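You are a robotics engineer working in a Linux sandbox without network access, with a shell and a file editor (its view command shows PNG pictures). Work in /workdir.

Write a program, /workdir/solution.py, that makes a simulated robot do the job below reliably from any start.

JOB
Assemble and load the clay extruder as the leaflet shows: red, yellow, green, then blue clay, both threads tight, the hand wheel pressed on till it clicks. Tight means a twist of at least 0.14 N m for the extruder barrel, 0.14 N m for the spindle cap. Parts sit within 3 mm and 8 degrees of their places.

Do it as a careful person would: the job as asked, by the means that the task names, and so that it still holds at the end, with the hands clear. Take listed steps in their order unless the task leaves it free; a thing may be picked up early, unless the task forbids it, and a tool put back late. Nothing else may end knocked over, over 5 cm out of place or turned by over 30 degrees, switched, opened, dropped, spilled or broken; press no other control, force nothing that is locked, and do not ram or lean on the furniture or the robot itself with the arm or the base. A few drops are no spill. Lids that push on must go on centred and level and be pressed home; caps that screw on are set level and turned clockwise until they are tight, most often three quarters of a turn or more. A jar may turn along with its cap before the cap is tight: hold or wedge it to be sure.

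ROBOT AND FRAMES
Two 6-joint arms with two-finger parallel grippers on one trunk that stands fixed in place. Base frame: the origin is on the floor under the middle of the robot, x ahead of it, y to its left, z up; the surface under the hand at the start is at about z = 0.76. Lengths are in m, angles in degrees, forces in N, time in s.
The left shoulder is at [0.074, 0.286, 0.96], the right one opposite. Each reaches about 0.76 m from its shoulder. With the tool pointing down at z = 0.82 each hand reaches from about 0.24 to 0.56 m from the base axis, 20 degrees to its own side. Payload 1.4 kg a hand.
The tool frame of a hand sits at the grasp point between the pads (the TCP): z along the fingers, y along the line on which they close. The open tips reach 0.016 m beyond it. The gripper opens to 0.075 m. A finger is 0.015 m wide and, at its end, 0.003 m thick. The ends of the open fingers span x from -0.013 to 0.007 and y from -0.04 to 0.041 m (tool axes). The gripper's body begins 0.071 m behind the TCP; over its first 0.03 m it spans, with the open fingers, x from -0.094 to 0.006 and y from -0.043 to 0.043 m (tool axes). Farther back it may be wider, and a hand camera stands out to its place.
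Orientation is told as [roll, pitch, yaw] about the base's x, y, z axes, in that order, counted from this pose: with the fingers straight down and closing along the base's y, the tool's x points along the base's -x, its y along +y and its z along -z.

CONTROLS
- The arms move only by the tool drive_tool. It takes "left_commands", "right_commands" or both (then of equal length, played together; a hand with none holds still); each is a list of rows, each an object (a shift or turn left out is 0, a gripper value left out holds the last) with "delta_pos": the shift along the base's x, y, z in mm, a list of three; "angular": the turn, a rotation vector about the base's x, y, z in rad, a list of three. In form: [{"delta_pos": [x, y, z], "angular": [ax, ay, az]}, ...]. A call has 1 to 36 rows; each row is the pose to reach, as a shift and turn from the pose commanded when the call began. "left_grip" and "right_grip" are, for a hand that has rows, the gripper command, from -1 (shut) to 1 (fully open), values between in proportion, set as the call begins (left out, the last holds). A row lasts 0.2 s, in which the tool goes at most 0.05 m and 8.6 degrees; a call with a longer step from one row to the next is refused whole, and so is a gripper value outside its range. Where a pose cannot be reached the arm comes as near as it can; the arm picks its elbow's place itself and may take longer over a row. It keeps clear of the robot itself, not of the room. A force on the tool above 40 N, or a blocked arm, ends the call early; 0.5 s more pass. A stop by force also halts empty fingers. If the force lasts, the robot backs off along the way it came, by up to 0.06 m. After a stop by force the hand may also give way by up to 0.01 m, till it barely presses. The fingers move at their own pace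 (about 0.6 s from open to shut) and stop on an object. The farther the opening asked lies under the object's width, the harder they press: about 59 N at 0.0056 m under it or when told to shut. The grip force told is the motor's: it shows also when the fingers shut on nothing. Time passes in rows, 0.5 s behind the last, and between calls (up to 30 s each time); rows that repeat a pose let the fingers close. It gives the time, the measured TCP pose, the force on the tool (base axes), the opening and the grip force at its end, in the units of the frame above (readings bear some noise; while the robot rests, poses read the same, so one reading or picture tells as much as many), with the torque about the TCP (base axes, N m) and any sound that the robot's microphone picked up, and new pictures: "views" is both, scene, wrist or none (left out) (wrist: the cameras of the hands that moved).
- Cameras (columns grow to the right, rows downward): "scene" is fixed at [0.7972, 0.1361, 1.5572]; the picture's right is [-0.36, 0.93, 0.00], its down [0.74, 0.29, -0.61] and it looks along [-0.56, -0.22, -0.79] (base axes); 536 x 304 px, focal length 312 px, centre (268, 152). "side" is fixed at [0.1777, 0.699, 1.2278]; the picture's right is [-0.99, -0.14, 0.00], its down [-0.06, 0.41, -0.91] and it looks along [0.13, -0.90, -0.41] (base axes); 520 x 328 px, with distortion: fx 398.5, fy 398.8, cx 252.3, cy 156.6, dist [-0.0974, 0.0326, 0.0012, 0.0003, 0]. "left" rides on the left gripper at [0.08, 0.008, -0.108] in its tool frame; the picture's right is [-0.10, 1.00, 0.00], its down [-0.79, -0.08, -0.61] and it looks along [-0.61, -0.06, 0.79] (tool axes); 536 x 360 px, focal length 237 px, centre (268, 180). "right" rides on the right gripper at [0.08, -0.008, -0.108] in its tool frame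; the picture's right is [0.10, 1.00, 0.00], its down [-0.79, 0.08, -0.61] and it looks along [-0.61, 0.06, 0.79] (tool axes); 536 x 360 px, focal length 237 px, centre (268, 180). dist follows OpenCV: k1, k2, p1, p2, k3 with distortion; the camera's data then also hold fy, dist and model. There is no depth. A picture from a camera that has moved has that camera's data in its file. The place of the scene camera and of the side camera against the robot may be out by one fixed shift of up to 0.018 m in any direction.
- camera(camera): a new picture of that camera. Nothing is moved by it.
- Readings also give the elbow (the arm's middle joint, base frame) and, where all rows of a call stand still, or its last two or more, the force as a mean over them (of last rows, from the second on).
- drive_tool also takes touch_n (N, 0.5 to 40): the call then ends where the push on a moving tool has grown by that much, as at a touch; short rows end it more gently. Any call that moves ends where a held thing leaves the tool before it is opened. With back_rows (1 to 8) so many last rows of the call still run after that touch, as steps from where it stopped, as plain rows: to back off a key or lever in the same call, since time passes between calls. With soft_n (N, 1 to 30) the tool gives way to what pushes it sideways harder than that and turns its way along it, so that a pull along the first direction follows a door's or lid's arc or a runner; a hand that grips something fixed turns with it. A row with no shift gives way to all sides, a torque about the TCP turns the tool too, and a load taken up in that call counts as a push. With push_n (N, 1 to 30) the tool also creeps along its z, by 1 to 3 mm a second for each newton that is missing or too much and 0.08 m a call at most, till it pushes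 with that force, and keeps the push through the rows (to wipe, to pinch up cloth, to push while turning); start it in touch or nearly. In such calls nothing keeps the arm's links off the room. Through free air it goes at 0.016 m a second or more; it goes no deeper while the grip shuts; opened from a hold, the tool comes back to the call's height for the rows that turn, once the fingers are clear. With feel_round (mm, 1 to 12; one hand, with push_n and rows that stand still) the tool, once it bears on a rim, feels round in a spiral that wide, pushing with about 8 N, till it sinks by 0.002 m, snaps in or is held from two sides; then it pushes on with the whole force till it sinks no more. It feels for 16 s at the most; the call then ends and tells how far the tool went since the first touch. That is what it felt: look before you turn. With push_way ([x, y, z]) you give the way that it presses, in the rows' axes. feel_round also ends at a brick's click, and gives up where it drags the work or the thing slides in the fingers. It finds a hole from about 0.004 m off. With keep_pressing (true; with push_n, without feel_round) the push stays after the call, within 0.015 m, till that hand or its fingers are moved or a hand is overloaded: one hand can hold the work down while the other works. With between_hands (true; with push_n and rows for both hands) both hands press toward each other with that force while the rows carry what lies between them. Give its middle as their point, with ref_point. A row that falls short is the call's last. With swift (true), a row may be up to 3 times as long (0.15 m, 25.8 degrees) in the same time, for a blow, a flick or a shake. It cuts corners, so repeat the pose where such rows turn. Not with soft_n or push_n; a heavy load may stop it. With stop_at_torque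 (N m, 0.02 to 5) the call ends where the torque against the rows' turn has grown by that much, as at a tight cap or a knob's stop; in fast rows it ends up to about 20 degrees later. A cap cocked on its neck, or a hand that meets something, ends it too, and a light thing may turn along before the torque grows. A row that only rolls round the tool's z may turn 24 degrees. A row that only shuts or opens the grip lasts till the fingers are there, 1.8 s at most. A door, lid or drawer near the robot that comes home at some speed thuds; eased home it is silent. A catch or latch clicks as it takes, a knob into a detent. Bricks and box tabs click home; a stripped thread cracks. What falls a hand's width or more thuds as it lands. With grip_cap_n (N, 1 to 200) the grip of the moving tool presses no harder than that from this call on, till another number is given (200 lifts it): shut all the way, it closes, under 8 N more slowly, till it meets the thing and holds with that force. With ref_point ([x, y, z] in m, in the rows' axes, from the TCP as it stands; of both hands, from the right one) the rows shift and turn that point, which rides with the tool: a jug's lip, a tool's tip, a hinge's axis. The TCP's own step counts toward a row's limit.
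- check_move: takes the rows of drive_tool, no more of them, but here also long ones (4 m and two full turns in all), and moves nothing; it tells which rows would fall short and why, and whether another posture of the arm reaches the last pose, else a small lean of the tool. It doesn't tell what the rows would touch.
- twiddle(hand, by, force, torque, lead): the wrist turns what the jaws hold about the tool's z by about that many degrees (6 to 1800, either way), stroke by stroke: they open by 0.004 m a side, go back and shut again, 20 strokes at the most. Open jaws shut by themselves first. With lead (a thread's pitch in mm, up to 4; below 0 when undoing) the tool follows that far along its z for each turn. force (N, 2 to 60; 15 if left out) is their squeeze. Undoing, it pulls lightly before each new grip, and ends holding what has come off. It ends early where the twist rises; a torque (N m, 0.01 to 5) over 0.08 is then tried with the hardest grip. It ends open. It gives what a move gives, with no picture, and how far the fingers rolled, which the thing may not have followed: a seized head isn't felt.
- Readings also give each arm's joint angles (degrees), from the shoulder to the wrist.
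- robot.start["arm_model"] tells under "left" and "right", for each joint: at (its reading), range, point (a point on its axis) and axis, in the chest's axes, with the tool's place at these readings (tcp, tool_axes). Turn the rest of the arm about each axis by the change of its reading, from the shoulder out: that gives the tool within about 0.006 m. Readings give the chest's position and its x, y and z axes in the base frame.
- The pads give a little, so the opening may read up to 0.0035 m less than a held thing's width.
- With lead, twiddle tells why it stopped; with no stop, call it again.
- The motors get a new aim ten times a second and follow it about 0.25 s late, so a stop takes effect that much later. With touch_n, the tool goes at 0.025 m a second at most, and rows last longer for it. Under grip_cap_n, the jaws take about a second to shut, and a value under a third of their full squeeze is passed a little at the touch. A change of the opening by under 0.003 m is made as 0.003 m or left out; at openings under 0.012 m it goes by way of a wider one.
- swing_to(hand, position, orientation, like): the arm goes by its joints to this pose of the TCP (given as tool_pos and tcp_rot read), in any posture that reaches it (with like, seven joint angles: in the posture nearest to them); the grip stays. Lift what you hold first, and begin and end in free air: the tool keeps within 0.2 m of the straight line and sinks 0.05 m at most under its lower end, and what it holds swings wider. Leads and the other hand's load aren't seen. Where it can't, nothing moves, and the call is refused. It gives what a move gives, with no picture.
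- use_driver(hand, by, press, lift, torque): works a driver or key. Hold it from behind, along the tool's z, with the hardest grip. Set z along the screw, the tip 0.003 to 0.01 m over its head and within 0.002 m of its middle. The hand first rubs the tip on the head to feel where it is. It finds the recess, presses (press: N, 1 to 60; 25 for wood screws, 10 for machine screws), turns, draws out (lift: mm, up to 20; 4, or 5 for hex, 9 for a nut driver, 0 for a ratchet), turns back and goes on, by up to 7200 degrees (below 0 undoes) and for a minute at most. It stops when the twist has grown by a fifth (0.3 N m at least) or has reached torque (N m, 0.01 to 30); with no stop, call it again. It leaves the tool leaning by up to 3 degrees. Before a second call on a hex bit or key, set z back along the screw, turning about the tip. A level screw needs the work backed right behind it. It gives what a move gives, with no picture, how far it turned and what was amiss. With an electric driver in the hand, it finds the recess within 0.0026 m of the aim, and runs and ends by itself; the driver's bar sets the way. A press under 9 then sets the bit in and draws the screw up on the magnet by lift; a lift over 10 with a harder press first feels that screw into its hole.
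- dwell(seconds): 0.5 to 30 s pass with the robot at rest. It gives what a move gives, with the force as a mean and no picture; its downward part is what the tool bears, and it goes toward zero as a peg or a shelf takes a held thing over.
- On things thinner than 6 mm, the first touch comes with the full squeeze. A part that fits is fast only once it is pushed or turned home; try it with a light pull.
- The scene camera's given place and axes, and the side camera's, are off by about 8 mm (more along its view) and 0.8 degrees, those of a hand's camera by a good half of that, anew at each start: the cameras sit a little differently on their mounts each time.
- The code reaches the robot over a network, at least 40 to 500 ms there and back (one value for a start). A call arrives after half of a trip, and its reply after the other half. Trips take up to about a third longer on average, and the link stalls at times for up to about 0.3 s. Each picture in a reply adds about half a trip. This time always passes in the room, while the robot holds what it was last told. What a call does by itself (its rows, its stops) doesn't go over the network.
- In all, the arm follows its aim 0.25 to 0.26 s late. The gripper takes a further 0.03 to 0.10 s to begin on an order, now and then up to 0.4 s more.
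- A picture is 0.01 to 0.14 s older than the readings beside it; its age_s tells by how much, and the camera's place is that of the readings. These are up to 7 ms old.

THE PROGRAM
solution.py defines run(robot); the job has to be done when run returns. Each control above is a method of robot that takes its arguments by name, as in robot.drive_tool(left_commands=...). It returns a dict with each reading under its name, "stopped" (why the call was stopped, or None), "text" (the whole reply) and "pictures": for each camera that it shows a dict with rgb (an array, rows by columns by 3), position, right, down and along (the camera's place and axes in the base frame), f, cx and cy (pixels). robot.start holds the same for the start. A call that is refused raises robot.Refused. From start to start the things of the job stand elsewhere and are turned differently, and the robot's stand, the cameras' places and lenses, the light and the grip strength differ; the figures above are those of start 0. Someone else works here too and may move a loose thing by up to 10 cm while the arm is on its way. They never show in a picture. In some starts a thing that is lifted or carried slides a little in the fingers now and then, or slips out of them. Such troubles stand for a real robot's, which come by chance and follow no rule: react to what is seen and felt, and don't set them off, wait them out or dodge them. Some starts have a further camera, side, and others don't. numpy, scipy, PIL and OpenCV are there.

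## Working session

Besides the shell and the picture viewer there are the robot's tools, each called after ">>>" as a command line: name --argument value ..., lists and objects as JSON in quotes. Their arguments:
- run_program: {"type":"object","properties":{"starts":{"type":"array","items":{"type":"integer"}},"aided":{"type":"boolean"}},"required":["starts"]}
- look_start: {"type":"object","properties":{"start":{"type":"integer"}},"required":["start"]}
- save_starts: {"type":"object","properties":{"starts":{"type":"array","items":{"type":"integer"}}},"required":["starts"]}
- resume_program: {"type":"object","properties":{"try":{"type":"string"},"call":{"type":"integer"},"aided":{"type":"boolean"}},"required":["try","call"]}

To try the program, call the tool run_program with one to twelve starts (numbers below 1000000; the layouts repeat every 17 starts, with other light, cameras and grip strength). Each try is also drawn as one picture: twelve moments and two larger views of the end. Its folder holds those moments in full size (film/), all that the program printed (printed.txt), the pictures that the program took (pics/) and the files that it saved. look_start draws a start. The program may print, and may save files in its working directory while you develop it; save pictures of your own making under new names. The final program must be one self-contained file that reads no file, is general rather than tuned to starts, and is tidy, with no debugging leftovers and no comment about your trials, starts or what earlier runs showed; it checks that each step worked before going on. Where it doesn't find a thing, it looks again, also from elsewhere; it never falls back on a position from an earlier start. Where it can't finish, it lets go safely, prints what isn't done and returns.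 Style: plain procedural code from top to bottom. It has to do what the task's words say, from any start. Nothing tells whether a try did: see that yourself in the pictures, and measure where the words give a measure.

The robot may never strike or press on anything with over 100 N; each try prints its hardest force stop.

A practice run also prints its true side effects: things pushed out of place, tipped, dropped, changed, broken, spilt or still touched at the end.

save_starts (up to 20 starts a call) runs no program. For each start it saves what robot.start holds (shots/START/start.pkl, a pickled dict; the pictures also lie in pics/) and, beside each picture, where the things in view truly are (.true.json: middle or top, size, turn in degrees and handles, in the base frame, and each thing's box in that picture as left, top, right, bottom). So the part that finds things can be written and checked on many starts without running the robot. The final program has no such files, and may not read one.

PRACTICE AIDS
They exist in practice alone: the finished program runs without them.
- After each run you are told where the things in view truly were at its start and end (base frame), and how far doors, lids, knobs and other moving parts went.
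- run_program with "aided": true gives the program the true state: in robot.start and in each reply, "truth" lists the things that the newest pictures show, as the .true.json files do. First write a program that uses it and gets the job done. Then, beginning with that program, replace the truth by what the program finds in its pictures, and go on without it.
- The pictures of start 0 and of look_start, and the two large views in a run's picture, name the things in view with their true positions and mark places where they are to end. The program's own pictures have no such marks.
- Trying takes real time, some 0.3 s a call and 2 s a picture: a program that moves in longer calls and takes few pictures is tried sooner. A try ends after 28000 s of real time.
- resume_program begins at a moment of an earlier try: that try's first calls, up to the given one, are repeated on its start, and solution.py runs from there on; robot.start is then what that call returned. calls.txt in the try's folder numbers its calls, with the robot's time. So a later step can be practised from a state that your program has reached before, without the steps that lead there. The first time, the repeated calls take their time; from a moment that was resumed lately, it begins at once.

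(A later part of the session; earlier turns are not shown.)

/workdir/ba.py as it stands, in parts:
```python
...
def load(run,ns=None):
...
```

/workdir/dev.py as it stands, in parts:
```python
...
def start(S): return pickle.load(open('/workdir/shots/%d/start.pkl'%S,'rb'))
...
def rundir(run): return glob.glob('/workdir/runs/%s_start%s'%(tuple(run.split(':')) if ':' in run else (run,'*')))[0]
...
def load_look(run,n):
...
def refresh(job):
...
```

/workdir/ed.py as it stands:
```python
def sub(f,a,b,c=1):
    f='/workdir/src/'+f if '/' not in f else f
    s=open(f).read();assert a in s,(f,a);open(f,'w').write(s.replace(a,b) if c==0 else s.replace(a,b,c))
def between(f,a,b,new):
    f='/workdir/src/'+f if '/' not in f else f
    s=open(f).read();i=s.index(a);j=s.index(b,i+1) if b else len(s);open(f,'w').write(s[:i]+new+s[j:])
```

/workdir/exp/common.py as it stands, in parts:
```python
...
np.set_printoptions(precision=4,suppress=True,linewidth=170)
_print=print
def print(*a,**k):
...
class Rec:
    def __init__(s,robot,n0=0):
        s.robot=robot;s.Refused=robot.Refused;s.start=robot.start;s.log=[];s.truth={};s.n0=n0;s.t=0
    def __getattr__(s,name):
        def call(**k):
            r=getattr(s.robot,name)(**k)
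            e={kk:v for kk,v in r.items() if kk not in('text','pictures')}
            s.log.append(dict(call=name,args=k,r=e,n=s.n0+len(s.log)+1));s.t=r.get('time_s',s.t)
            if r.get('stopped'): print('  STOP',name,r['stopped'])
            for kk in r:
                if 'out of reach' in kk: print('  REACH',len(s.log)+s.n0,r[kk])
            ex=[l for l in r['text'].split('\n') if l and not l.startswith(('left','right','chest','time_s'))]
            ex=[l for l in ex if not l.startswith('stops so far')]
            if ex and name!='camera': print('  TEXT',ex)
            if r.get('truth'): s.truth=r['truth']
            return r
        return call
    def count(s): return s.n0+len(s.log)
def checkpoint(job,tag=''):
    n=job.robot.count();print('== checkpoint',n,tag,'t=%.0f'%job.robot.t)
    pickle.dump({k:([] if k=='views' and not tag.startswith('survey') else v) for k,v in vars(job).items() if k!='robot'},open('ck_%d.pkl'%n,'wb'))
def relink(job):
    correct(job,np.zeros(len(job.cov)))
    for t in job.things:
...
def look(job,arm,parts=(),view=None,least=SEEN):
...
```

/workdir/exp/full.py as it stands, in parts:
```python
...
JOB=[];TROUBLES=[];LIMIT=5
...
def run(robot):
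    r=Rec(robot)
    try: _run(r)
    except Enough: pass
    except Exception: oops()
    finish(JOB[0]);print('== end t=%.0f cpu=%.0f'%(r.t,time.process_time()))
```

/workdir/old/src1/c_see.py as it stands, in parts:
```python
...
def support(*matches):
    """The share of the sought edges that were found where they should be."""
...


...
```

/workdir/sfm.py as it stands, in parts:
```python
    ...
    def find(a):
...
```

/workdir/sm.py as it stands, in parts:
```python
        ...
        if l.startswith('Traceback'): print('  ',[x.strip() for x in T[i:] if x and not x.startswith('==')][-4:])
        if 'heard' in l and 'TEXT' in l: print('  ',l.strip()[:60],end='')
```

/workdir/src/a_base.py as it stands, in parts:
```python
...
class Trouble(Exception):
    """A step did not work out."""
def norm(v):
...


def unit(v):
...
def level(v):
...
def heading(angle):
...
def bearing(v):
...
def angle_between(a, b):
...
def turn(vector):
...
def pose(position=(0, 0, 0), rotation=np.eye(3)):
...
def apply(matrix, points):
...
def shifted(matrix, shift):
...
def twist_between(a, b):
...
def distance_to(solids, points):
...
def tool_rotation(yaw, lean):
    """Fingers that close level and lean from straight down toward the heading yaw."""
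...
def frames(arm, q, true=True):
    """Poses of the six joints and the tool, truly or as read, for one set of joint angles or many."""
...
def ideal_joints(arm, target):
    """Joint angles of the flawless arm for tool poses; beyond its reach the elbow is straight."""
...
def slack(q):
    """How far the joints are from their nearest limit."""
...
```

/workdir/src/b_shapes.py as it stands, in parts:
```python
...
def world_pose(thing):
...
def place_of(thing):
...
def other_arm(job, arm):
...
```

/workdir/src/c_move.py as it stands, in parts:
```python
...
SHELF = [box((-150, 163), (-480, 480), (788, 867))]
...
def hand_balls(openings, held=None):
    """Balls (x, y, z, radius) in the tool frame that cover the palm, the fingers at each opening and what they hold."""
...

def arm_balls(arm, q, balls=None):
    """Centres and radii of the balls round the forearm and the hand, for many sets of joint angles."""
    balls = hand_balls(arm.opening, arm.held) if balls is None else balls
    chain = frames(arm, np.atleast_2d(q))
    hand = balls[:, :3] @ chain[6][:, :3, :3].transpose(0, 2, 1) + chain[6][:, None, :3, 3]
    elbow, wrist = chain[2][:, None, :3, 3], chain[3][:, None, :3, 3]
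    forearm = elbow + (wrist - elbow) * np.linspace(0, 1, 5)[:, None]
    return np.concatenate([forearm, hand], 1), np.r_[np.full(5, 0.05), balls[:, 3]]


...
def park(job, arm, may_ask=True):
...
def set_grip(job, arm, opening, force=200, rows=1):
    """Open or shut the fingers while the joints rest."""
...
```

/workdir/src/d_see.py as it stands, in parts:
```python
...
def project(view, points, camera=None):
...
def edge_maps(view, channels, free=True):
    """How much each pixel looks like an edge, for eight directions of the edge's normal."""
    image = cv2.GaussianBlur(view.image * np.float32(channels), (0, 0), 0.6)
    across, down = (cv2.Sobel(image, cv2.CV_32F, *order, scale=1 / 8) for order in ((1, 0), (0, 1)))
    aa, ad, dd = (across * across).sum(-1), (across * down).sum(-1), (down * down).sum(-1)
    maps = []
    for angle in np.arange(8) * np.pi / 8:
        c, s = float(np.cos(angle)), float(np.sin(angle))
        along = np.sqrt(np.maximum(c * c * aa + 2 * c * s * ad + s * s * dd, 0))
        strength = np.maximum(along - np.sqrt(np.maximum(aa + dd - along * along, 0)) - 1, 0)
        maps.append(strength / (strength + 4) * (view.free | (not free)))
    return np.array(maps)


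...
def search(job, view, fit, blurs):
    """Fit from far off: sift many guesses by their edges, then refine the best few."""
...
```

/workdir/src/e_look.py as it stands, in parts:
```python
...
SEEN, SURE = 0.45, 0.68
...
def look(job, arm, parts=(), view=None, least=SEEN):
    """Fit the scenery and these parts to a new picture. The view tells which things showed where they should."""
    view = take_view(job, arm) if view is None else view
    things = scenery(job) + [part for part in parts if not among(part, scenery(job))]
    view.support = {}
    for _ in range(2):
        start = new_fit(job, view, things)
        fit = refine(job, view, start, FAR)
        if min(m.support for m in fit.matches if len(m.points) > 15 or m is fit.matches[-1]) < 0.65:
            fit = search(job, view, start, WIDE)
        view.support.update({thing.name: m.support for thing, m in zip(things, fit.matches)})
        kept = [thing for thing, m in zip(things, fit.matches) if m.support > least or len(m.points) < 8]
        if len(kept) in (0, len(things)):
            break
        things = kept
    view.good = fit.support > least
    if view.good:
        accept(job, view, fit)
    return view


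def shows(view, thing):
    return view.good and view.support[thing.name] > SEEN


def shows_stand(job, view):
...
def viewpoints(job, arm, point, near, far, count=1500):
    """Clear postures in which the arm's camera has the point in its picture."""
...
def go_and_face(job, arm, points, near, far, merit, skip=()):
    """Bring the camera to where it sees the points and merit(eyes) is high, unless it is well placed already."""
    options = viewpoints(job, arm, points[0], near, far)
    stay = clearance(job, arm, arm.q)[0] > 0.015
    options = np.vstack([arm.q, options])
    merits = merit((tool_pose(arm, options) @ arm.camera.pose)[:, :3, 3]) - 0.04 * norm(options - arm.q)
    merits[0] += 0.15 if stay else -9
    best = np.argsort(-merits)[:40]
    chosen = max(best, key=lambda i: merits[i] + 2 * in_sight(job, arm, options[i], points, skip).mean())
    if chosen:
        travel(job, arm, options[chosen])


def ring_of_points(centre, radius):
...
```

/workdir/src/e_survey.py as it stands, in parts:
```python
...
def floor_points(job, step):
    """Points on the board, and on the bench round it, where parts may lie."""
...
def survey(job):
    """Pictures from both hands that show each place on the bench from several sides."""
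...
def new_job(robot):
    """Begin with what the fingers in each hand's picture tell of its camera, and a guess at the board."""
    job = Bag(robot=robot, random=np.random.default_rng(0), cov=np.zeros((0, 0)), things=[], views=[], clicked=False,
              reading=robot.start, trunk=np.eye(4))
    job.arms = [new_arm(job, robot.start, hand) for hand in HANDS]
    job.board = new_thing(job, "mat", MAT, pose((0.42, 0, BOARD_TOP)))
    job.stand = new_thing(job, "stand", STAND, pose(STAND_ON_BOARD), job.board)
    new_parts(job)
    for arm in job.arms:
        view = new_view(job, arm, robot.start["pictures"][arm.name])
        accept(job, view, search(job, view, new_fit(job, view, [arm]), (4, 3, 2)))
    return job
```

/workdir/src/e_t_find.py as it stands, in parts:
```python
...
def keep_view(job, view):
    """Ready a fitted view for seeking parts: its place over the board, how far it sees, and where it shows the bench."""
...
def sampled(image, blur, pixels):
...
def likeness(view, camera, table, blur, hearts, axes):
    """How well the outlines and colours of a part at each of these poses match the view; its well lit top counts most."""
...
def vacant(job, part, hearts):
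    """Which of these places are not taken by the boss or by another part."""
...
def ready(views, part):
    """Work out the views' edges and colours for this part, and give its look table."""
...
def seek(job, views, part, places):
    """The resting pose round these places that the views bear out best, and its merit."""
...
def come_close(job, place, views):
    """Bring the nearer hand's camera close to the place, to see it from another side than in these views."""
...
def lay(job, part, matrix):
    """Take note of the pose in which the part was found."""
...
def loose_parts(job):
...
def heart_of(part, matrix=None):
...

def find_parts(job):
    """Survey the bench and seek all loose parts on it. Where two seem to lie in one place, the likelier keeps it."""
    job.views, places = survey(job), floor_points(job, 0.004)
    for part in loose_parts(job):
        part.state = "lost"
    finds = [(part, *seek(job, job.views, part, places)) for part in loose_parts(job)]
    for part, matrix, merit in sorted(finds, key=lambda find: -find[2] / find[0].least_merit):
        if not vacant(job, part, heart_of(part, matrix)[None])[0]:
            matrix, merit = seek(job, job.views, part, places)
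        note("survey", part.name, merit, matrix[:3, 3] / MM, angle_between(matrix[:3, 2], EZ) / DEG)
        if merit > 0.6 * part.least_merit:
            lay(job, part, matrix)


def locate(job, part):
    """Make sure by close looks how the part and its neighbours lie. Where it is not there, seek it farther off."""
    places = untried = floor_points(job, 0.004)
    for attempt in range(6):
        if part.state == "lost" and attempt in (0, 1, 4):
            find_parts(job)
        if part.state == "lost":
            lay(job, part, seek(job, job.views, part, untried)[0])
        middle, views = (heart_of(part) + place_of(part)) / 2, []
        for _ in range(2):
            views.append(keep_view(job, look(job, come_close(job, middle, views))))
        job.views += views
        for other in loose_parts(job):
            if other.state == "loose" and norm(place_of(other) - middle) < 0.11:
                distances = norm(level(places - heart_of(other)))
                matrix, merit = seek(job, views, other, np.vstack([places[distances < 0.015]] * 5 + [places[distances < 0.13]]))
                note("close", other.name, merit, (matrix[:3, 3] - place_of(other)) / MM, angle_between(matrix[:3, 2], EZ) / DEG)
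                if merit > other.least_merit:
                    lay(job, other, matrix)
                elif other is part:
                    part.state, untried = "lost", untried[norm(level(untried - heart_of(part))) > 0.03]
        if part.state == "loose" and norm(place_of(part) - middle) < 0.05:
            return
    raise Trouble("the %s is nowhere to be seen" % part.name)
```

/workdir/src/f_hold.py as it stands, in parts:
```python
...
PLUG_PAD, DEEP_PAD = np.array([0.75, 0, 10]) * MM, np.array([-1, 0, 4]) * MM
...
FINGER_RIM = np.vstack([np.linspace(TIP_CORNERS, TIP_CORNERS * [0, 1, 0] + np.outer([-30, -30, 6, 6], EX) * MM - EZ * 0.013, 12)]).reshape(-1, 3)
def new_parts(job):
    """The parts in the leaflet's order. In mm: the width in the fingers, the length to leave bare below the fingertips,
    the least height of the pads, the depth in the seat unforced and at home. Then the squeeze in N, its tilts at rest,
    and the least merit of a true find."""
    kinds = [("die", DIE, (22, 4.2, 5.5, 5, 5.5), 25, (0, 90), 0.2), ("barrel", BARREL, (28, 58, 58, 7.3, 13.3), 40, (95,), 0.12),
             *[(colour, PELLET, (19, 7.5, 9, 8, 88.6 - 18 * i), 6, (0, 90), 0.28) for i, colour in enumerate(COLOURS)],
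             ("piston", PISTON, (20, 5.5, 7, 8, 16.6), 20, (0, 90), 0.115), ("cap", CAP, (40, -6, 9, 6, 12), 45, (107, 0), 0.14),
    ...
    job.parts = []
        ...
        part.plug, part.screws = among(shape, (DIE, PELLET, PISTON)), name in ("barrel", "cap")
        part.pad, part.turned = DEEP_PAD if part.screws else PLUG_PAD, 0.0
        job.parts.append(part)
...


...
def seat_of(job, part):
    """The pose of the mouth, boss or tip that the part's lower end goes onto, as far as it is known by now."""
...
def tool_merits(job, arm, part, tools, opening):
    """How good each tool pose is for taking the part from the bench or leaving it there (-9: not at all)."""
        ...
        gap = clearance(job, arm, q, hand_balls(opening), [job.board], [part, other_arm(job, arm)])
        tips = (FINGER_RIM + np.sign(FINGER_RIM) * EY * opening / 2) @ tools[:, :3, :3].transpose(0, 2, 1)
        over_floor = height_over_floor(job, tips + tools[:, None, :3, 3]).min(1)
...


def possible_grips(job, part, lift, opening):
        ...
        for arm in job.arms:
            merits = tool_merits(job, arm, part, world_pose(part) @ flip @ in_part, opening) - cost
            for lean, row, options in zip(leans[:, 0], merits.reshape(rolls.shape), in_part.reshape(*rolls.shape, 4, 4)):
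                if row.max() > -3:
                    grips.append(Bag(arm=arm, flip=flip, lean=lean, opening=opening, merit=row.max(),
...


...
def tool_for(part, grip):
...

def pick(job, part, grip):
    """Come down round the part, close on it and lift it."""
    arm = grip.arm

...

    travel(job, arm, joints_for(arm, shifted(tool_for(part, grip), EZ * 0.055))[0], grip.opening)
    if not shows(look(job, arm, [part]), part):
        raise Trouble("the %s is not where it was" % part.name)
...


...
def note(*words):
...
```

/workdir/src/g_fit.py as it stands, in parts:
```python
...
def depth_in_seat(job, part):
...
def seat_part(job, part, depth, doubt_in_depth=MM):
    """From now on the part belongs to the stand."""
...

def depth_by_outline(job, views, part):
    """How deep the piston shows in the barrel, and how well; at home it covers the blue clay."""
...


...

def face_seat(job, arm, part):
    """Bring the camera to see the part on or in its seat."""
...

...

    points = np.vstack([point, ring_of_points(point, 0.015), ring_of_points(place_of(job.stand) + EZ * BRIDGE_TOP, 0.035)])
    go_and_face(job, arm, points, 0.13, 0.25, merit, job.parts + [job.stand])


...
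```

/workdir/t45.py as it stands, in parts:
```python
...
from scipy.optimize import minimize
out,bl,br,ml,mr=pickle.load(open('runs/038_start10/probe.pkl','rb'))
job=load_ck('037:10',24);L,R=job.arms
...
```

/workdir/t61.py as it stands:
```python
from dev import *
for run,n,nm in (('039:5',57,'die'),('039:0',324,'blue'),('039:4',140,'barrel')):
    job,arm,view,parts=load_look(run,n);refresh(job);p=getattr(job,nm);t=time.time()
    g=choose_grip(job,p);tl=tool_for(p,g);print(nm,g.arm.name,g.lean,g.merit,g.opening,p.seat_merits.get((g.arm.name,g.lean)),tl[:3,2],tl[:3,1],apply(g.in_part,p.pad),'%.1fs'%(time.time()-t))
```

View /workdir/v/a.png

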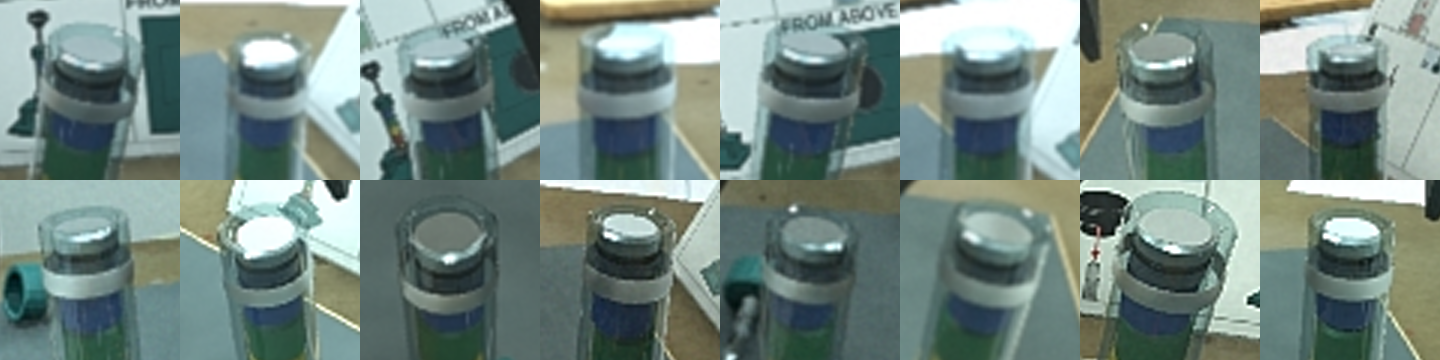

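```bash
cd /workdir && cat > t60.py <<'EOF'
from dev import *
import re,os
R={0:[],1:[]};D=[]
for run in ('040:4','040:14','040:3','040:7','040:16','040:9','037:1','037:10','037:13','039:2','039:6'):
    T=open(rundir(run)+'/debug.txt').read().split('\n');looks=[];sel=[]
    for l in T:
        if l.startswith('  look'): looks.append(int(l.split()[1]))
        if l.startswith('align piston') and not sel: sel+=[(n,0) for n in looks[-2:]]
        if l.startswith('depth piston'): sel+=[(n,1) for n in looks[-2:]]
    for n,k in sel[:8]:
        job,arm,view,parts=load_look(run,n);refresh(job);v=keep_view(job,look(job,arm,parts,view));v.bench=v.free
        seat=seat_of(job, job.piston);eye=v.camera[:3,3];top=apply(seat,-EZ*job.piston.home);fw=unit(level(eye-top))
        A=ring_of_points(top-fw*.002,3*MM);B=np.array([top+9*MM*heading(bearing(fw)+a*DEG)-EZ*z*MM for a in (-25,0,25) for z in (9,13)])
        a,b=[np.median(sampled(v.rgb,1,np.float32(project(v,P)[None]))[0],0) for P in (A,B)]
        f=lambda c:(c[2]-(c[0]+c[1])/2)/c[2]
        d,s=depth_by_outline(job,[v],job.piston)
        R[k].append('%s el%.2f %.2f'%(run[4:],unit(eye-top)[2],f(a)/f(b)))
for k in R: print(k,' | '.join(R[k]))
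EOF
python t60.py
```

```text
0 4 el-0.01 0.26 | 4 el0.49 1.12 | 14 el0.35 0.82 | 14 el0.05 0.01 | 3 el0.18 0.29 | 3 el0.63 1.24 | 7 el0.05 0.03 | 7 el0.72 1.53 | 16 el0.31 0.97 | 16 el0.68 1.55 | 9 el0.26 0.81 | 9 el0.72 1.54 | 1 el0.27 0.81 | 1 el0.55 1.21 | 10 el0.13 -0.02 | 10 el0.64 1.22 | 13 el0.13 0.08 | 13 el0.71 1.54 | 2 el0.17 -0.03 | 2 el0.62 1.23 | 6 el0.24 0.66 | 6 el0.53 1.10
1 4 el0.53 0.39 | 4 el0.48 0.59 | 4 el0.45 0.54 | 4 el0.36 0.30 | 4 el0.45 0.44 | 4 el0.38 0.38 | 14 el0.55 0.23 | 14 el0.35 0.29 | 3 el0.37 0.22 | 3 el0.65 0.44 | 7 el0.69 0.29 | 7 el0.45 0.20 | 16 el0.54 0.32 | 16 el0.54 0.30 | 9 el0.61 0.06 | 9 el0.45 0.31 | 1 el0.57 0.23 | 1 el0.45 0.08 | 10 el0.62 0.27 | 10 el0.27 0.07 | 13 el0.66 0.34 | 13 el0.38 0.15 | 2 el0.40 0.16 | 2 el0.66 0.41 | 6 el0.55 0.24 | 6 el0.29 0.19
```

```bash
cd /workdir && cat > /tmp/p.py <<'EOF'
from ed import *
between('g_fit.py','def depth_by_outline','def face_seat','''def blue_lies_bare(job, view):
    """Whether the place of the blue clay's top looks as blue as its side, from 0 to 1."""
    top = apply(seat_of(job, job.piston), -EZ * job.piston.home)
    front = bearing(view.camera[:3, 3] - top)
    side = [top + 9 * MM * heading(front + angle) - EZ * drop for angle in (-0.4, 0, 0.4) for drop in (0.009, 0.013)]
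    colours = [np.median(sampled(view.rgb, 1, np.float32(project(view, points)[None]))[0], 0)
               for points in (ring_of_points(top - 2 * MM * heading(front), 3 * MM), side)]
    at_top, at_side = (1 - (red + green) / (2 * blue + 1) for red, green, blue in colours)
    return np.clip((at_top / max(at_side, 0.2) - 0.65) / 0.3, 0, 1)


def depth_by_outline(job, views, part):
    """How deep the piston shows in the barrel, and how well; at home it covers the blue clay."""
    depths = np.arange(-3 * MM, part.home + 2 * MM, 0.5 * MM)
    hearts, table = apply(seat_of(job, part), np.outer(part.shape.half - depths, EZ)), ready(views, part)
    merits = np.mean([likeness(view, view.camera, table, 1, hearts, np.tile(EZ, (len(hearts), 1))) for view in views], 0)
    depth = depths[merits.argmax()]
    return depth, merits.max() / 0.2 - max(blue_lies_bare(job, view) for view in views) * (1 if depth > 8 * MM else 0.2)


def depth_seen(job, part, least=SEEN):
    """How deep the part sits on its seat as both hands see it, or None if it does not show there."""
    inside = part.plug and part is not job.die
    seat_part(job, part, depth_in_seat(job, part) if part.state == "fitted" else part.entry, 2 * MM)
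    views = []
    for arm in sorted(job.arms, key=lambda one: norm(place_of(one) - place_of(part))):
        face_seat(job, arm, part)
        view = keep_view(job, look(job, arm, [] if inside else [part]))
        view.bench = view.free
        views += [view] * shows_stand(job, view)
    if not views:
        raise Trouble("the stand is not where it was")
    if inside:
        depth, share = (depth_by_outline if part is job.piston else depth_by_colour)(job, views, part)
        seat_part(job, part, depth)
    else:
        depth = depth_in_seat(job, part)
        share = np.average([view.support[part.name] for view in views], weights=[view.count[part.name] + 1 for view in views])
    note("depth", part.name, depth / MM, part.home / MM, share)
    return depth if share > least else None


''')
sub('g_fit.py','''    points = np.vstack([point, ring_of_points(point, 0.015), ring_of_points(place_of(job.stand) + EZ * BRIDGE_TOP, 0.035)])
    go_and_face(job, arm, points, 0.13, 0.25, merit, job.parts + [job.stand])
''','''    points = np.vstack([point, ring_of_points(point, 0.015), ring_of_points(place_of(job.stand) + EZ * BRIDGE_TOP, 0.035)])
    go_and_face(job, arm, points, 0.13, 0.25, merit, job.parts + [job.stand])
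''')
sub('e_look.py','view.support = {}','view.support, view.count = {}, {}')
sub('e_look.py','''        view.support.update({thing.name: m.support for thing, m in zip(things, fit.matches)})
''','''        for thing, match in zip(things, fit.matches):
            view.support[thing.name], view.count[thing.name] = match.support, len(match.points)
''')
sub('e_look.py','''    return view.good and view.support[thing.name] > SEEN

''','''    return bool(view.good and view.support[thing.name] > SEEN)


def misses(view, thing):
    return view.count[thing.name] > 20 and not shows(view, thing)

''')
sub('e_look.py','''    options = viewpoints(job, arm, points[0], near, far)
''','''    options = viewpoints(job, arm, points[0], near, far)
    if len(options) < 8 and other_arm(job, arm).held is None:
        park(job, other_arm(job, arm))
        options = viewpoints(job, arm, points[0], near, far)
''')
sub('f_hold.py','if not shows(look(job, arm, [part]), part):','if misses(look(job, arm, [part]), part):')
# failed grips
sub('f_hold.py','''            merits = tool_merits(job, arm, part, world_pose(part) @ flip @ in_part, opening) - cost
''','''            tools = world_pose(part) @ flip @ in_part
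            merits = tool_merits(job, arm, part, tools, opening) - cost
            for failed in part.failed:
                unlike = norm((tools - failed)[:, :3, :3].reshape(-1, 9)) / 0.7 + norm((tools - failed)[:, :3, 3]) / 0.04
                merits -= 1.3 * np.exp(-unlike ** 2)
''')
sub('f_hold.py','if row.max() > -3:','if row.max() > -6:')
sub('f_hold.py','part.pad, part.turned = DEEP_PAD if part.screws else PLUG_PAD, 0.0','part.pad, part.turned, part.failed = DEEP_PAD if part.screws else PLUG_PAD, 0.0, []')
sub('f_hold.py','''            pick(job, part, grip)
''','''            part.failed.append(tool_for(part, grip))
            pick(job, part, grip)
            part.failed = []
''')
# memory
sub('e_survey.py','things=[], views=[], clicked','things=[], clicked')
between('e_t_find.py','def find_parts',None,'''def find_parts(job):
    """Survey the bench and seek all loose parts on it. Where two seem to lie in one place, the likelier keeps it."""
    views, places = survey(job), floor_points(job, 0.004)
    for part in loose_parts(job):
        part.state = "lost"
    finds = [(part, *seek(job, views, part, places)) for part in loose_parts(job)]
    for part, matrix, merit in sorted(finds, key=lambda find: -find[2] / find[0].least_merit):
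        if not vacant(job, part, heart_of(part, matrix)[None])[0]:
            matrix, merit = seek(job, views, part, places)
        note("survey", part.name, merit, matrix[:3, 3] / MM, angle_between(matrix[:3, 2], EZ) / DEG)
        if merit > 0.6 * part.least_merit:
            lay(job, part, matrix)
    return views


def look_closely(job, part):
    """See from two sides how the part and its neighbours lie. Tells whether it was found near where it was thought."""
    places, middle, views = floor_points(job, 0.004), (heart_of(part) + place_of(part)) / 2, []
    for _ in range(2):
        views.append(keep_view(job, look(job, come_close(job, middle, views))))
    for other in loose_parts(job):
        if other.state == "loose" and norm(place_of(other) - middle) < 0.11:
            distances = norm(level(places - heart_of(other)))
            matrix, merit = seek(job, views, other, np.vstack([places[distances < 0.015]] * 5 + [places[distances < 0.13]]))
            note("close", other.name, merit, (matrix[:3, 3] - place_of(other)) / MM, angle_between(matrix[:3, 2], EZ) / DEG)
            if merit > other.least_merit:
                lay(job, other, matrix)
            elif other is part:
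                part.state = "lost"
    return part.state == "loose" and norm(place_of(part) - middle) < 0.05


def locate(job, part):
    """Make sure how the part lies. Where it is not there, survey the bench and try the likeliest places in turn."""
    untried, views = floor_points(job, 0.004), None
    for _ in range(6):
        if part.state == "lost" and views is None:
            views = find_parts(job)
        if part.state == "lost":
            lay(job, part, seek(job, views, part, untried)[0])
        if look_closely(job, part):
            return
        untried = untried[norm(level(untried - heart_of(part))) > 0.03]
    part.state = "lost"
    raise Trouble("the %s is nowhere to be seen" % part.name)
''')
sub('d_see.py','return np.array(maps)\n','return np.array(maps, np.float32)\n')
sub('/workdir/exp/common.py','''            if r.get('truth'): s.truth=r['truth']
''','''            if r.get('truth'): s.truth=r['truth']
            if WATCH and name!='camera' and (s.t-s.seen_at>WATCH or r.get('heard')):
                s.seen_at=s.t;T=s.camera(camera='scene').get('truth',[])
                for th in T:
                    c=np.array(th['centre']);old=s.places.setdefault(th['name'],[])
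                    if not old or min(norm(c-o) for o in old)>.0025:
                        if s.t>2 and c[2]<.81 and old: print('  MOVED',s.count(),'t=%.0f'%s.t,th['name'],th['centre'],th.get('tilt'),'nearest old',min(old,key=lambda o:norm(o-c)))
                        old.append(c)
''')
sub('/workdir/exp/common.py','s.n0=n0;s.t=0','s.n0=n0;s.t=0;s.seen_at=0;s.places={}\n        for th in robot.start.get("truth",[]): s.places.setdefault(th["name"],[]).append(np.array(th["centre"]))')
sub('/workdir/exp/common.py','_print=print','_print=print;WATCH=0')
sub('/workdir/exp/full.py',"print('== end t=%.0f cpu=%.0f'%(r.t,time.process_time()))","import resource;print('== end t=%.0f cpu=%.0f mem=%d'%(r.t,time.process_time(),resource.getrusage(0).ru_maxrss/1000))")
EOF
PYTHONPATH=. python /tmp/p.py; cat > exp/e31.py <<'EOF'
def run(robot):
    job=new_job(Rec(robot));out=[]
    for arm in job.arms: park(job,arm);set_grip(job,arm,.044,rows=3)
    rng=np.random.default_rng(0);arm=job.arms[0];now=frames(arm,arm.aim,False)[6]
    while len(out)<500:
        t=pose([rng.uniform(.19,.28),rng.uniform(-.2,.35),rng.uniform(.775,.84)],turn(rng.normal(size=3)*.08)@tool_rotation(rng.uniform(-np.pi,np.pi),rng.uniform(-55,55)*DEG))
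        q=ideal_joints(arm,t)
        if slack(q)<3*DEG or norm((frames(arm,q,False)[6]-t)[:3,3])>MM: continue
        b=hand_balls(.044);d=distance_to(SHELF,apply(t,b[:,:3]))-b[:,3]
        if not -.015<d.min()<.04: continue
        tws=[twist_between(now,x) for x in (shifted(t,[.07,0,.07]),shifted(t,[.03,0,.03]),t)]
        try: r=robot.check_move(left_commands=[{"delta_pos":(w[:3]/MM).tolist(),"angular":w[3:].tolist()} for w in tws])['text']
        except robot.Refused as e: r='REF'+str(e)
        out.append((t,q,r))
    pickle.dump(out,open('probe.pkl','wb'))
EOF
python build.py exp/common.py exp/e31.py
```

```text
(no output)
```

>>> run_program --starts '[12]' --aided true

```text
start 12: the program ran to its end; ended at 35 s after 504 calls; force stops 0; side effects: none; picture: runs/042_start12/film.png
truly, at the start (base frame, m): brass die middle [0.214, -0.177, 0.77], turned 159.0 degrees; clay pellet middle [0.405, 0.098, 0.778], turned -102.0 degrees; clay pellet middle [0.251, -0.027, 0.778], turned 151.0 degrees; clay pellet middle [0.226, -0.272, 0.778], turned -136.0 degrees; clay pellet middle [0.277, -0.186, 0.778], turned 38.0 degrees; piston middle [0.395, 0.24, 0.776], turned -86.0 degrees; extruder barrel middle [0.328, 0.277, 0.782], turned 54.0 degrees; spindle cap middle [0.379, -0.335, 0.777], turned -159.0 degrees; hand wheel middle [0.401, -0.304, 0.782], turned 132.0 degrees; extruder board middle [0.37, -0.04, 0.764], turned -90.0 degrees; extruder stand middle [0.42, -0.04, 0.799], turned -90.0 degrees; extruder leaflet middle [0.658, -0.071, 0.893], turned -88.0 degrees; burnt clay offcut middle [0.69, -0.376, 0.764], turned -38.0 degrees
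truly, at the end (base frame, m): brass die middle [0.214, -0.177, 0.77], turned 159.0 degrees; clay pellet middle [0.405, 0.098, 0.778], turned -102.0 degrees; clay pellet middle [0.251, -0.027, 0.778], turned 151.0 degrees; clay pellet middle [0.226, -0.272, 0.778], turned -136.0 degrees; clay pellet middle [0.277, -0.186, 0.778], turned 38.0 degrees; piston middle [0.395, 0.24, 0.776], turned -86.0 degrees; extruder barrel middle [0.328, 0.277, 0.782], turned 54.0 degrees; spindle cap middle [0.379, -0.335, 0.777], turned -159.0 degrees; hand wheel middle [0.401, -0.304, 0.782], turned 132.0 degrees; extruder board middle [0.37, -0.04, 0.764], turned -90.0 degrees; extruder stand middle [0.42, -0.04, 0.799], turned -90.0 degrees
```

```bash
cd /workdir && cat > t65.py <<'EOF'
from dev import *
import re,collections
O=pickle.load(open(rundir('042')+'/probe.pkl','rb'))
print(collections.Counter(re.sub(r'[\d.]+','#',o[2])[:230] for o in O).most_common(5))
b=hand_balls(.044);rows=[]
for t,q,r in O:
    m=re.search(r"row 3[^\n]*?body; short by ([\d.]+)",r);d=distance_to(SHELF,apply(t,b[:,:3]))-b[:,3];i=d.argmin()
    if m or 'row 3' not in r: rows.append((d.min()/MM,i,float(m[1])/MM if m else 0))
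rows=np.array(rows)
for name,sel in (('palm',rows[:,1]<12),('wrist',(rows[:,1]>=12)&(rows[:,1]<14)),('cam',(rows[:,1]>=14)&(rows[:,1]<17)),('finger',rows[:,1]>=17)):
    print(name,[(lo,'%d/%d'%(((k:=sel&(rows[:,0]>=lo)&(rows[:,0]<lo+5))&(rows[:,2]>0)).sum(),k.sum())) for lo in range(-15,40,5)])
EOF
python t65.py
```

```text
[('every row is in reach', 378), ("left hand would fall short: row # (row #: the arm would meet the robot's body; short by # m and # degrees; no clear posture reaches the last pose from here; it does with the tool turned by [-#, #, -#] degrees about the base axes)", 22), ('left hand would fall short: row #, # (row #: joint # at its end (# is at the shoulder); short by # m and # degrees; another posture of the arm reaches the last pose)', 21), ("left hand would fall short: row # (row #: the arm would meet the robot's body; short by # m and # degrees; no clear posture reaches the last pose from here; it does with the tool turned by [-#, #, #] degrees about the base axes)", 12), ("left hand would fall short: row # (row #: the arm would meet the robot's body; short by # m and # degrees; no clear posture reaches the last pose from here; it does with the tool turned by [#, #, #] degrees about the base axes)", 12)]
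palm [(-15, '1/3'), (-10, '2/2'), (-5, '3/8'), (0, '0/9'), (5, '0/7'), (10, '0/7'), (15, '0/5'), (20, '0/12'), (25, '0/12'), (30, '0/3'), (35, '0/5')]
wrist [(-15, '0/0'), (-10, '1/1'), (-5, '0/2'), (0, '0/1'), (5, '0/0'), (10, '0/3'), (15, '0/0'), (20, '0/1'), (25, '0/2'), (30, '0/0'), (35, '0/1')]
cam [(-15, '7/19'), (-10, '2/12'), (-5, '2/17'), (0, '1/16'), (5, '0/15'), (10, '0/14'), (15, '0/16'), (20, '0/14'), (25, '0/11'), (30, '0/13'), (35, '0/9')]
finger [(-15, '11/14'), (-10, '16/25'), (-5, '10/23'), (0, '0/33'), (5, '0/33'), (10, '0/24'), (15, '0/25'), (20, '0/31'), (25, '0/25'), (30, '0/11'), (35, '0/16')]
```

```bash
cd /workdir && cat > /tmp/p.py <<'EOF'
from ed import *
sub('c_move.py','''def arm_balls(arm, q, balls=None):''','''def arm_balls(arm, q, balls=None, true=True):''')
sub('c_move.py','chain = frames(arm, np.atleast_2d(q))','chain = frames(arm, np.atleast_2d(q), true)')
sub('f_hold.py','''        tips = (FINGER_RIM''','''        as_read, radii = arm_balls(arm, q + arm.sag, hand_balls(opening), False)
        gap = np.minimum(gap, 0.5 * (distance_to(SHELF, as_read) - radii).min(1) - MM)
        tips = (FINGER_RIM''')
sub('/workdir/exp/full.py','JOB=[];','WATCH=12;JOB=[];')
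EOF
PYTHONPATH=. python /tmp/p.py; python t61.py; python t63.py | grep -v read | cut -c1-150; python build.py exp/common.py exp/full.py
```

```text
die left 0 0.8697081185720232 0.044 0.3250424944607624 [-0.0081  0.0022 -1.    ] [-0.0874  0.9962  0.0029] [0.    0.    0.004] 0.5s
blue right -15 1.5449010024927834 0.040999999999999995 None [-0.2517  0.0041 -0.9678] [-0.0003  1.      0.0043] [0.     0.     0.0051] 1.8s
barrel left 145 -1.046826018413722 0.039 None [ 0.7431 -0.2251 -0.6302] [ 0.12    0.9713 -0.2054] [ 0.     0.    -0.018] 0.6s
31 [ 0.2195 -0.18    0.7696] -45 1.0206384523761085 z [-0.0658  0.0016 -0.9978] x [-0.9962 -0.0573  0.0656] [ 30.  15.  50. -60.   4. -27.] [(np.int64
44 [ 0.2188 -0.1803  0.7697] -35 0.6105540323645857 z [ 0.0488  0.0183 -0.9986] x [-0.9988 -0.0005 -0.0489] [ 31.   8.  56. -66.   2. -32.] [(np.int64
57 [ 0.219  -0.1799  0.77  ] -35 0.7485615117068198 z [ 0.036  -0.0006 -0.9994] x [-0.9976  0.0598 -0.0359] [ 31.   9.  55. -65.   1. -35.] [(np.int64
70 [ 0.2192 -0.1799  0.7699] -35 0.5901617581413829 z [ 0.0573 -0.0001 -0.9984] x [-0.9982 -0.0164 -0.0573] [ 33.   8.  56. -66.   1. -32.] [(np.int64
```

>>> run_program --starts '[9,5,12,8,11,15]' --aided true

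```text
start 9: the program ran to its end; ended at 1494 s after 716 calls; force stops 0; side effects: ext head on the floor; picture: runs/043_start9/film.png
truly, at the start (base frame, m): brass die middle [0.258, 0.096, 0.765], turned 103.0 degrees; clay pellet middle [0.315, 0.082, 0.778], turned 132.0 degrees; clay pellet middle [0.431, -0.212, 0.778], turned 166.0 degrees; clay pellet middle [0.4, -0.167, 0.778], turned 119.0 degrees; clay pellet middle [0.429, -0.107, 0.778], turned 50.0 degrees; piston middle [0.438, 0.338, 0.776], turned -11.0 degrees; extruder barrel middle [0.305, 0.333, 0.786], turned -22.0 degrees; spindle cap middle [0.28, -0.113, 0.78], turned -160.0 degrees; hand wheel middle [0.535, -0.215, 0.782], turned 142.0 degrees; extruder board middle [0.42, 0.06, 0.764], turned -90.0 degrees; extruder stand middle [0.47, 0.06, 0.799], turned -90.0 degrees; extruder leaflet middle [0.697, 0.004, 0.893], turned -94.0 degrees
truly, at the end (base frame, m): brass die middle [0.471, 0.06, 0.829], turned -22.0 degrees; clay pellet middle [0.471, 0.06, 0.844], turned -176.0 degrees; clay pellet middle [0.47, 0.059, 0.862], turned 137.0 degrees; clay pellet middle [0.471, 0.06, 0.88], turned 137.0 degrees; clay pellet middle [0.471, 0.059, 0.898], turned 68.0 degrees; piston middle [0.47, 0.06, 0.914], turned -50.0 degrees; extruder barrel middle [0.47, 0.06, 0.869], turned 166.0 degrees; spindle cap middle [0.27, -0.016, 0.036], turned 49.0 degrees; hand wheel middle [0.535, -0.215, 0.782], turned 142.0 degrees; extruder stand middle [0.47, 0.06, 0.799], turned -90.0 degrees; extruder board middle [0.42, 0.06, 0.764], turned -90.0 degrees; extruder leaflet middle [0.697, 0.004, 0.893], turned -94.0 degrees; bead board middle [0.415, 0.088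, 0.455], turned -90.0 degrees
truly, parts that move: cat's head turns from -20 (shut) to 20 (open) degrees: -0 at the start, -0 to -0 on the way, -0 at the end

start 5: the program ran to its end; ended at 1361 s after 852 calls; force stops 0; side effects: none; picture: runs/043_start5/film.png
truly, at the start (base frame, m): brass die middle [0.205, 0.122, 0.765], turned 2.0 degrees; clay pellet middle [0.299, -0.172, 0.778], turned -32.0 degrees; clay pellet middle [0.237, -0.108, 0.778], turned -19.0 degrees; clay pellet middle [0.377, 0.118, 0.778], turned -18.0 degrees; clay pellet middle [0.246, 0.088, 0.778], turned 82.0 degrees; piston middle [0.231, 0.21, 0.776], turned 71.0 degrees; extruder barrel middle [0.391, 0.209, 0.788], turned -81.0 degrees; spindle cap middle [0.447, -0.233, 0.783], turned 42.0 degrees; hand wheel middle [0.327, 0.036, 0.782], turned -155.0 degrees; extruder board middle [0.37, 0.01, 0.764], turned -90.0 degrees; extruder stand middle [0.42, 0.01, 0.799], turned -90.0 degrees; extruder leaflet middle [0.642, -0.006, 0.893], turned -89.0 degrees
truly, at the end (base frame, m): brass die middle [0.421, 0.011, 0.829], turned -90.0 degrees; clay pellet middle [0.421, 0.01, 0.844], turned -32.0 degrees; clay pellet middle [0.421, 0.01, 0.862], turned -70.0 degrees; clay pellet middle [0.421, 0.011, 0.88], turned -28.0 degrees; clay pellet middle [0.422, 0.011, 0.898], turned 43.0 degrees; piston middle [0.421, 0.01, 0.914], turned 3.0 degrees; extruder barrel middle [0.421, 0.011, 0.869], turned -152.0 degrees; spindle cap middle [0.421, 0.011, 0.947], turned -126.0 degrees; hand wheel middle [0.421, 0.011, 0.985], turned -143.0 degrees

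start 12: the program ran to its end; ended at 606 s after 360 calls; force stops 0; side effects: none; picture: runs/043_start12/film.png
truly, at the start (base frame, m): brass die middle [0.214, -0.177, 0.77], turned 159.0 degrees; clay pellet middle [0.405, 0.098, 0.778], turned -102.0 degrees; clay pellet middle [0.251, -0.027, 0.778], turned 151.0 degrees; clay pellet middle [0.226, -0.272, 0.778], turned -136.0 degrees; clay pellet middle [0.277, -0.186, 0.778], turned 38.0 degrees; piston middle [0.395, 0.24, 0.776], turned -86.0 degrees; extruder barrel middle [0.328, 0.277, 0.782], turned 54.0 degrees; spindle cap middle [0.379, -0.335, 0.777], turned -159.0 degrees; hand wheel middle [0.401, -0.304, 0.782], turned 132.0 degrees; extruder board middle [0.37, -0.04, 0.764], turned -90.0 degrees; extruder stand middle [0.42, -0.04, 0.799], turned -90.0 degrees; extruder leaflet middle [0.658, -0.071, 0.893], turned -88.0 degrees; burnt clay offcut middle [0.69, -0.376, 0.764], turned -38.0 degrees
truly, at the end (base frame, m): brass die middle [0.421, -0.04, 0.829], turned 45.0 degrees; clay pellet middle [0.421, -0.041, 0.844], turned -114.0 degrees; clay pellet middle [0.42, -0.04, 0.862], turned -165.0 degrees; clay pellet middle [0.226, -0.272, 0.778], turned -136.0 degrees; clay pellet middle [0.277, -0.186, 0.778], turned 38.0 degrees; piston middle [0.395, 0.24, 0.776], turned -86.0 degrees; extruder barrel middle [0.421, -0.04, 0.869], turned 31.0 degrees; spindle cap middle [0.379, -0.335, 0.777], turned -159.0 degrees; hand wheel middle [0.401, -0.304, 0.782], turned 132.0 degrees; extruder board middle [0.37, -0.04, 0.764], turned -90.0 degrees; extruder stand middle [0.421, -0.04, 0.799], turned -90.0 degrees; extruder leaflet middle [0.658,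 -0.071, 0.893], turned -88.0 degrees

start 8: the program ran to its end; ended at 1278 s after 608 calls; force stops 0; side effects: none; picture: runs/043_start8/film.png
truly, at the start (base frame, m): brass die middle [0.258, -0.123, 0.774], turned 2.0 degrees; clay pellet middle [0.323, 0.099, 0.778], turned 69.0 degrees; clay pellet middle [0.255, 0.191, 0.778], turned 79.0 degrees; clay pellet middle [0.444, -0.114, 0.778], turned 31.0 degrees; clay pellet middle [0.419, 0.101, 0.778], turned 7.0 degrees; piston middle [0.207, 0.173, 0.767], turned -97.0 degrees; extruder barrel middle [0.475, 0.256, 0.788], turned 93.0 degrees; spindle cap middle [0.506, -0.341, 0.774], turned -122.0 degrees; hand wheel middle [0.311, -0.309, 0.777], turned 178.0 degrees; extruder board middle [0.37, 0.01, 0.764], turned -90.0 degrees; extruder stand middle [0.42, 0.01, 0.799], turned -90.0 degrees; extruder leaflet middle [0.667, -0.01, 0.893], turned -88.0 degrees
truly, at the end (base frame, m): brass die middle [0.42, 0.01, 0.829], turned -45.0 degrees; clay pellet middle [0.419, 0.011, 0.844], turned 86.0 degrees; clay pellet middle [0.42, 0.01, 0.862], turned 38.0 degrees; clay pellet middle [0.421, 0.01, 0.88], turned 39.0 degrees; clay pellet middle [0.421, 0.011, 0.898], turned 57.0 degrees; extruder barrel middle [0.42, 0.01, 0.869], turned -176.0 degrees; spindle cap middle [0.42, 0.01, 0.947], turned 29.0 degrees; hand wheel middle [0.42, 0.01, 0.985], turned -51.0 degrees; extruder board middle [0.37, 0.01, 0.764], turned -90.0 degrees; extruder stand middle [0.42, 0.01, 0.799], turned -91.0 degrees
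truly, parts that move: cat's head turns from -20 (shut) to 20 (open) degrees: -0 at the start, -0 to -0 on the way, -0 at the end

start 11: the program ran to its end; ended at 1257 s after 594 calls; force stops 0; side effects: none; picture: runs/043_start11/film.png
truly, at the start (base frame, m): brass die middle [0.356, -0.079, 0.774], turned 180.0 degrees; clay pellet middle [0.366, -0.182, 0.778], turned -94.0 degrees; clay pellet middle [0.249, -0.243, 0.77], turned 90.0 degrees; clay pellet middle [0.395, -0.138, 0.778], turned 39.0 degrees; clay pellet middle [0.321, 0.048, 0.778], turned -149.0 degrees; piston middle [0.261, 0.091, 0.77], turned 90.0 degrees; extruder barrel middle [0.304, 0.221, 0.787], turned 82.0 degrees; spindle cap middle [0.444, -0.327, 0.777], turned 101.0 degrees; hand wheel middle [0.517, -0.298, 0.782], turned 71.0 degrees; extruder board middle [0.42, -0.04, 0.764], turned -90.0 degrees; extruder stand middle [0.47, -0.04, 0.799], turned -90.0 degrees
truly, at the end (base frame, m): brass die middle [0.47, -0.039, 0.829], turned 172.0 degrees; clay pellet middle [0.469, -0.039, 0.844], turned -96.0 degrees; clay pellet middle [0.47, -0.039, 0.862], turned 135.0 degrees; clay pellet middle [0.471, -0.04, 0.88], turned 50.0 degrees; clay pellet middle [0.47, -0.04, 0.898], turned -174.0 degrees; piston middle [0.471, -0.04, 0.914], turned -29.0 degrees; extruder barrel middle [0.47, -0.04, 0.869], turned 155.0 degrees; spindle cap middle [0.47, -0.04, 0.947], turned -154.0 degrees; hand wheel middle [0.47, -0.04, 0.985], turned 100.0 degrees; extruder board middle [0.42, -0.04, 0.764], turned -90.0 degrees; extruder stand middle [0.47, -0.04, 0.799], turned -91.0 degrees

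start 15: the program ran to its end; ended at 1402 s after 718 calls; force stops 0; side effects: none; picture: runs/043_start15/film.png
truly, at the start (base frame, m): brass die middle [0.545, -0.038, 0.774], turned -143.0 degrees; clay pellet middle [0.33, -0.133, 0.778], turned -66.0 degrees; clay pellet middle [0.413, -0.192, 0.778], turned -101.0 degrees; clay pellet middle [0.308, 0.106, 0.769], turned -25.0 degrees; clay pellet middle [0.41, 0.022, 0.778], turned -60.0 degrees; piston middle [0.31, 0.063, 0.77], turned -94.0 degrees; extruder barrel middle [0.348, 0.261, 0.786], turned -97.0 degrees; spindle cap middle [0.496, 0.169, 0.783], turned -100.0 degrees; hand wheel middle [0.459, -0.14, 0.782], turned 0.0 degrees; extruder board middle [0.47, 0.06, 0.764], turned -90.0 degrees; extruder stand middle [0.52, 0.06, 0.799], turned -90.0 degrees
truly, at the end (base frame, m): brass die middle [0.52, 0.06, 0.829], turned 175.0 degrees; clay pellet middle [0.52, 0.06, 0.844], turned -43.0 degrees; clay pellet middle [0.52, 0.06, 0.862], turned -95.0 degrees; clay pellet middle [0.52, 0.061, 0.88], turned -37.0 degrees; clay pellet middle [0.52, 0.061, 0.898], turned -48.0 degrees; piston middle [0.52, 0.06, 0.914], turned 88.0 degrees; extruder barrel middle [0.52, 0.06, 0.869], turned 137.0 degrees; spindle cap middle [0.52, 0.06, 0.947], turned 102.0 degrees; hand wheel middle [0.52, 0.06, 0.985], turned 22.0 degrees; extruder board middle [0.47, 0.06, 0.764], turned -90.0 degrees; extruder stand middle [0.52, 0.06, 0.799], turned -91.0 degrees
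```

```bash
cd /workdir && sed -i "s/print('  ',l.strip()\[:60\],end='')/print('  ',l.strip()[:24])/" sm.py && python sm.py 043; grep MOVED runs/043_start9/debug.txt
```

```text
## start5 done 9 ['== end t=1361 cpu=126 mem=422'] set-ins 18 grips 10 surveys 1
   339 t=555 red the red would not go into its seat mount set_in
   437 t=684 red the red would not go into its seat mount set_in
   TEXT ['heard: snap']
## start8 done 9 ['== end t=1277 cpu=93 mem=423'] set-ins 9 grips 10 surveys 1
   TEXT ['heard: thud']
   TEXT ['heard: snap']
## start9 done 7 ['== end t=1493 cpu=247 mem=620'] set-ins 8 grips 10 surveys 6
   TEXT ['heard: thud']
   499 t=944 cap the cap is nowhere to be seen mount fetch locate
   554 t=1089 cap the cap is not where it was mount fetch pick
   607 t=1215 cap the cap is not where it was mount fetch pick
   657 t=1334 cap the cap is not where it was mount fetch pick
   716 t=1493 cap the cap is nowhere to be seen mount fetch locate
## start11 done 9 ['== end t=1257 cpu=122 mem=423'] set-ins 9 grips 11 surveys 1
   TEXT ['heard: snap']
## start12 done 4 ['== end t=605 cpu=76 mem=422'] set-ins 6 grips 5 surveys 1
   324 t=546 green the right arm was stopped: row 6 (row 6: the arm would meet the robots body; short by 0.003 m and 8.0 degrees) mount fetch locate look_closely come_close go_and_face travel follow driv
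   333 t=566 green the right arm was stopped: row 11 (row 11: the arm would meet the robots body; short by 0.001 m and 9.0 degrees) mount fetch locate look_closely come_close go_and_face travel follow dr
   343 t=585 green the right arm was stopped: row 9 (row 9: the arm would meet the robots body; short by 0.003 m and 5.0 degrees) mount fetch locate look_closely come_close go_and_face travel follow driv
   352 t=602 green the right arm was stopped: row 6 (row 6: the arm would meet the robots body; short by 0.006 m and 5.0 degrees) mount fetch locate look_closely come_close go_and_face travel follow driv
## start15 done 9 ['== end t=1402 cpu=122 mem=421'] set-ins 10 grips 12 surveys 1
   83 t=168 barrel the barrel is not where it was mount fetch pick
   565 t=1063 cap the cap would not line up with its seat mount set_in align
   TEXT ['heard: snap', 'st
  MOVED 20 t=42 burnt clay offcut [0.76, -0.24, 0.766] 5 nearest old [ 0.74  -0.276  0.764]
  MOVED 20 t=42 burnt clay offcut [0.76, -0.31, 0.766] 5 nearest old [ 0.74  -0.276  0.764]
  MOVED 151 t=300 spindle cap [0.27, -0.016, 0.036] 0 nearest old [ 0.28  -0.113  0.78 ]
  MOVED 698 t=1433 clay bead [0.345, -0.102, 0.459] 0 nearest old [ 0.345 -0.042  0.459]
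  MOVED 698 t=1433 clay bead [0.345, -0.162, 0.459] 0 nearest old [ 0.345 -0.102  0.459]
```

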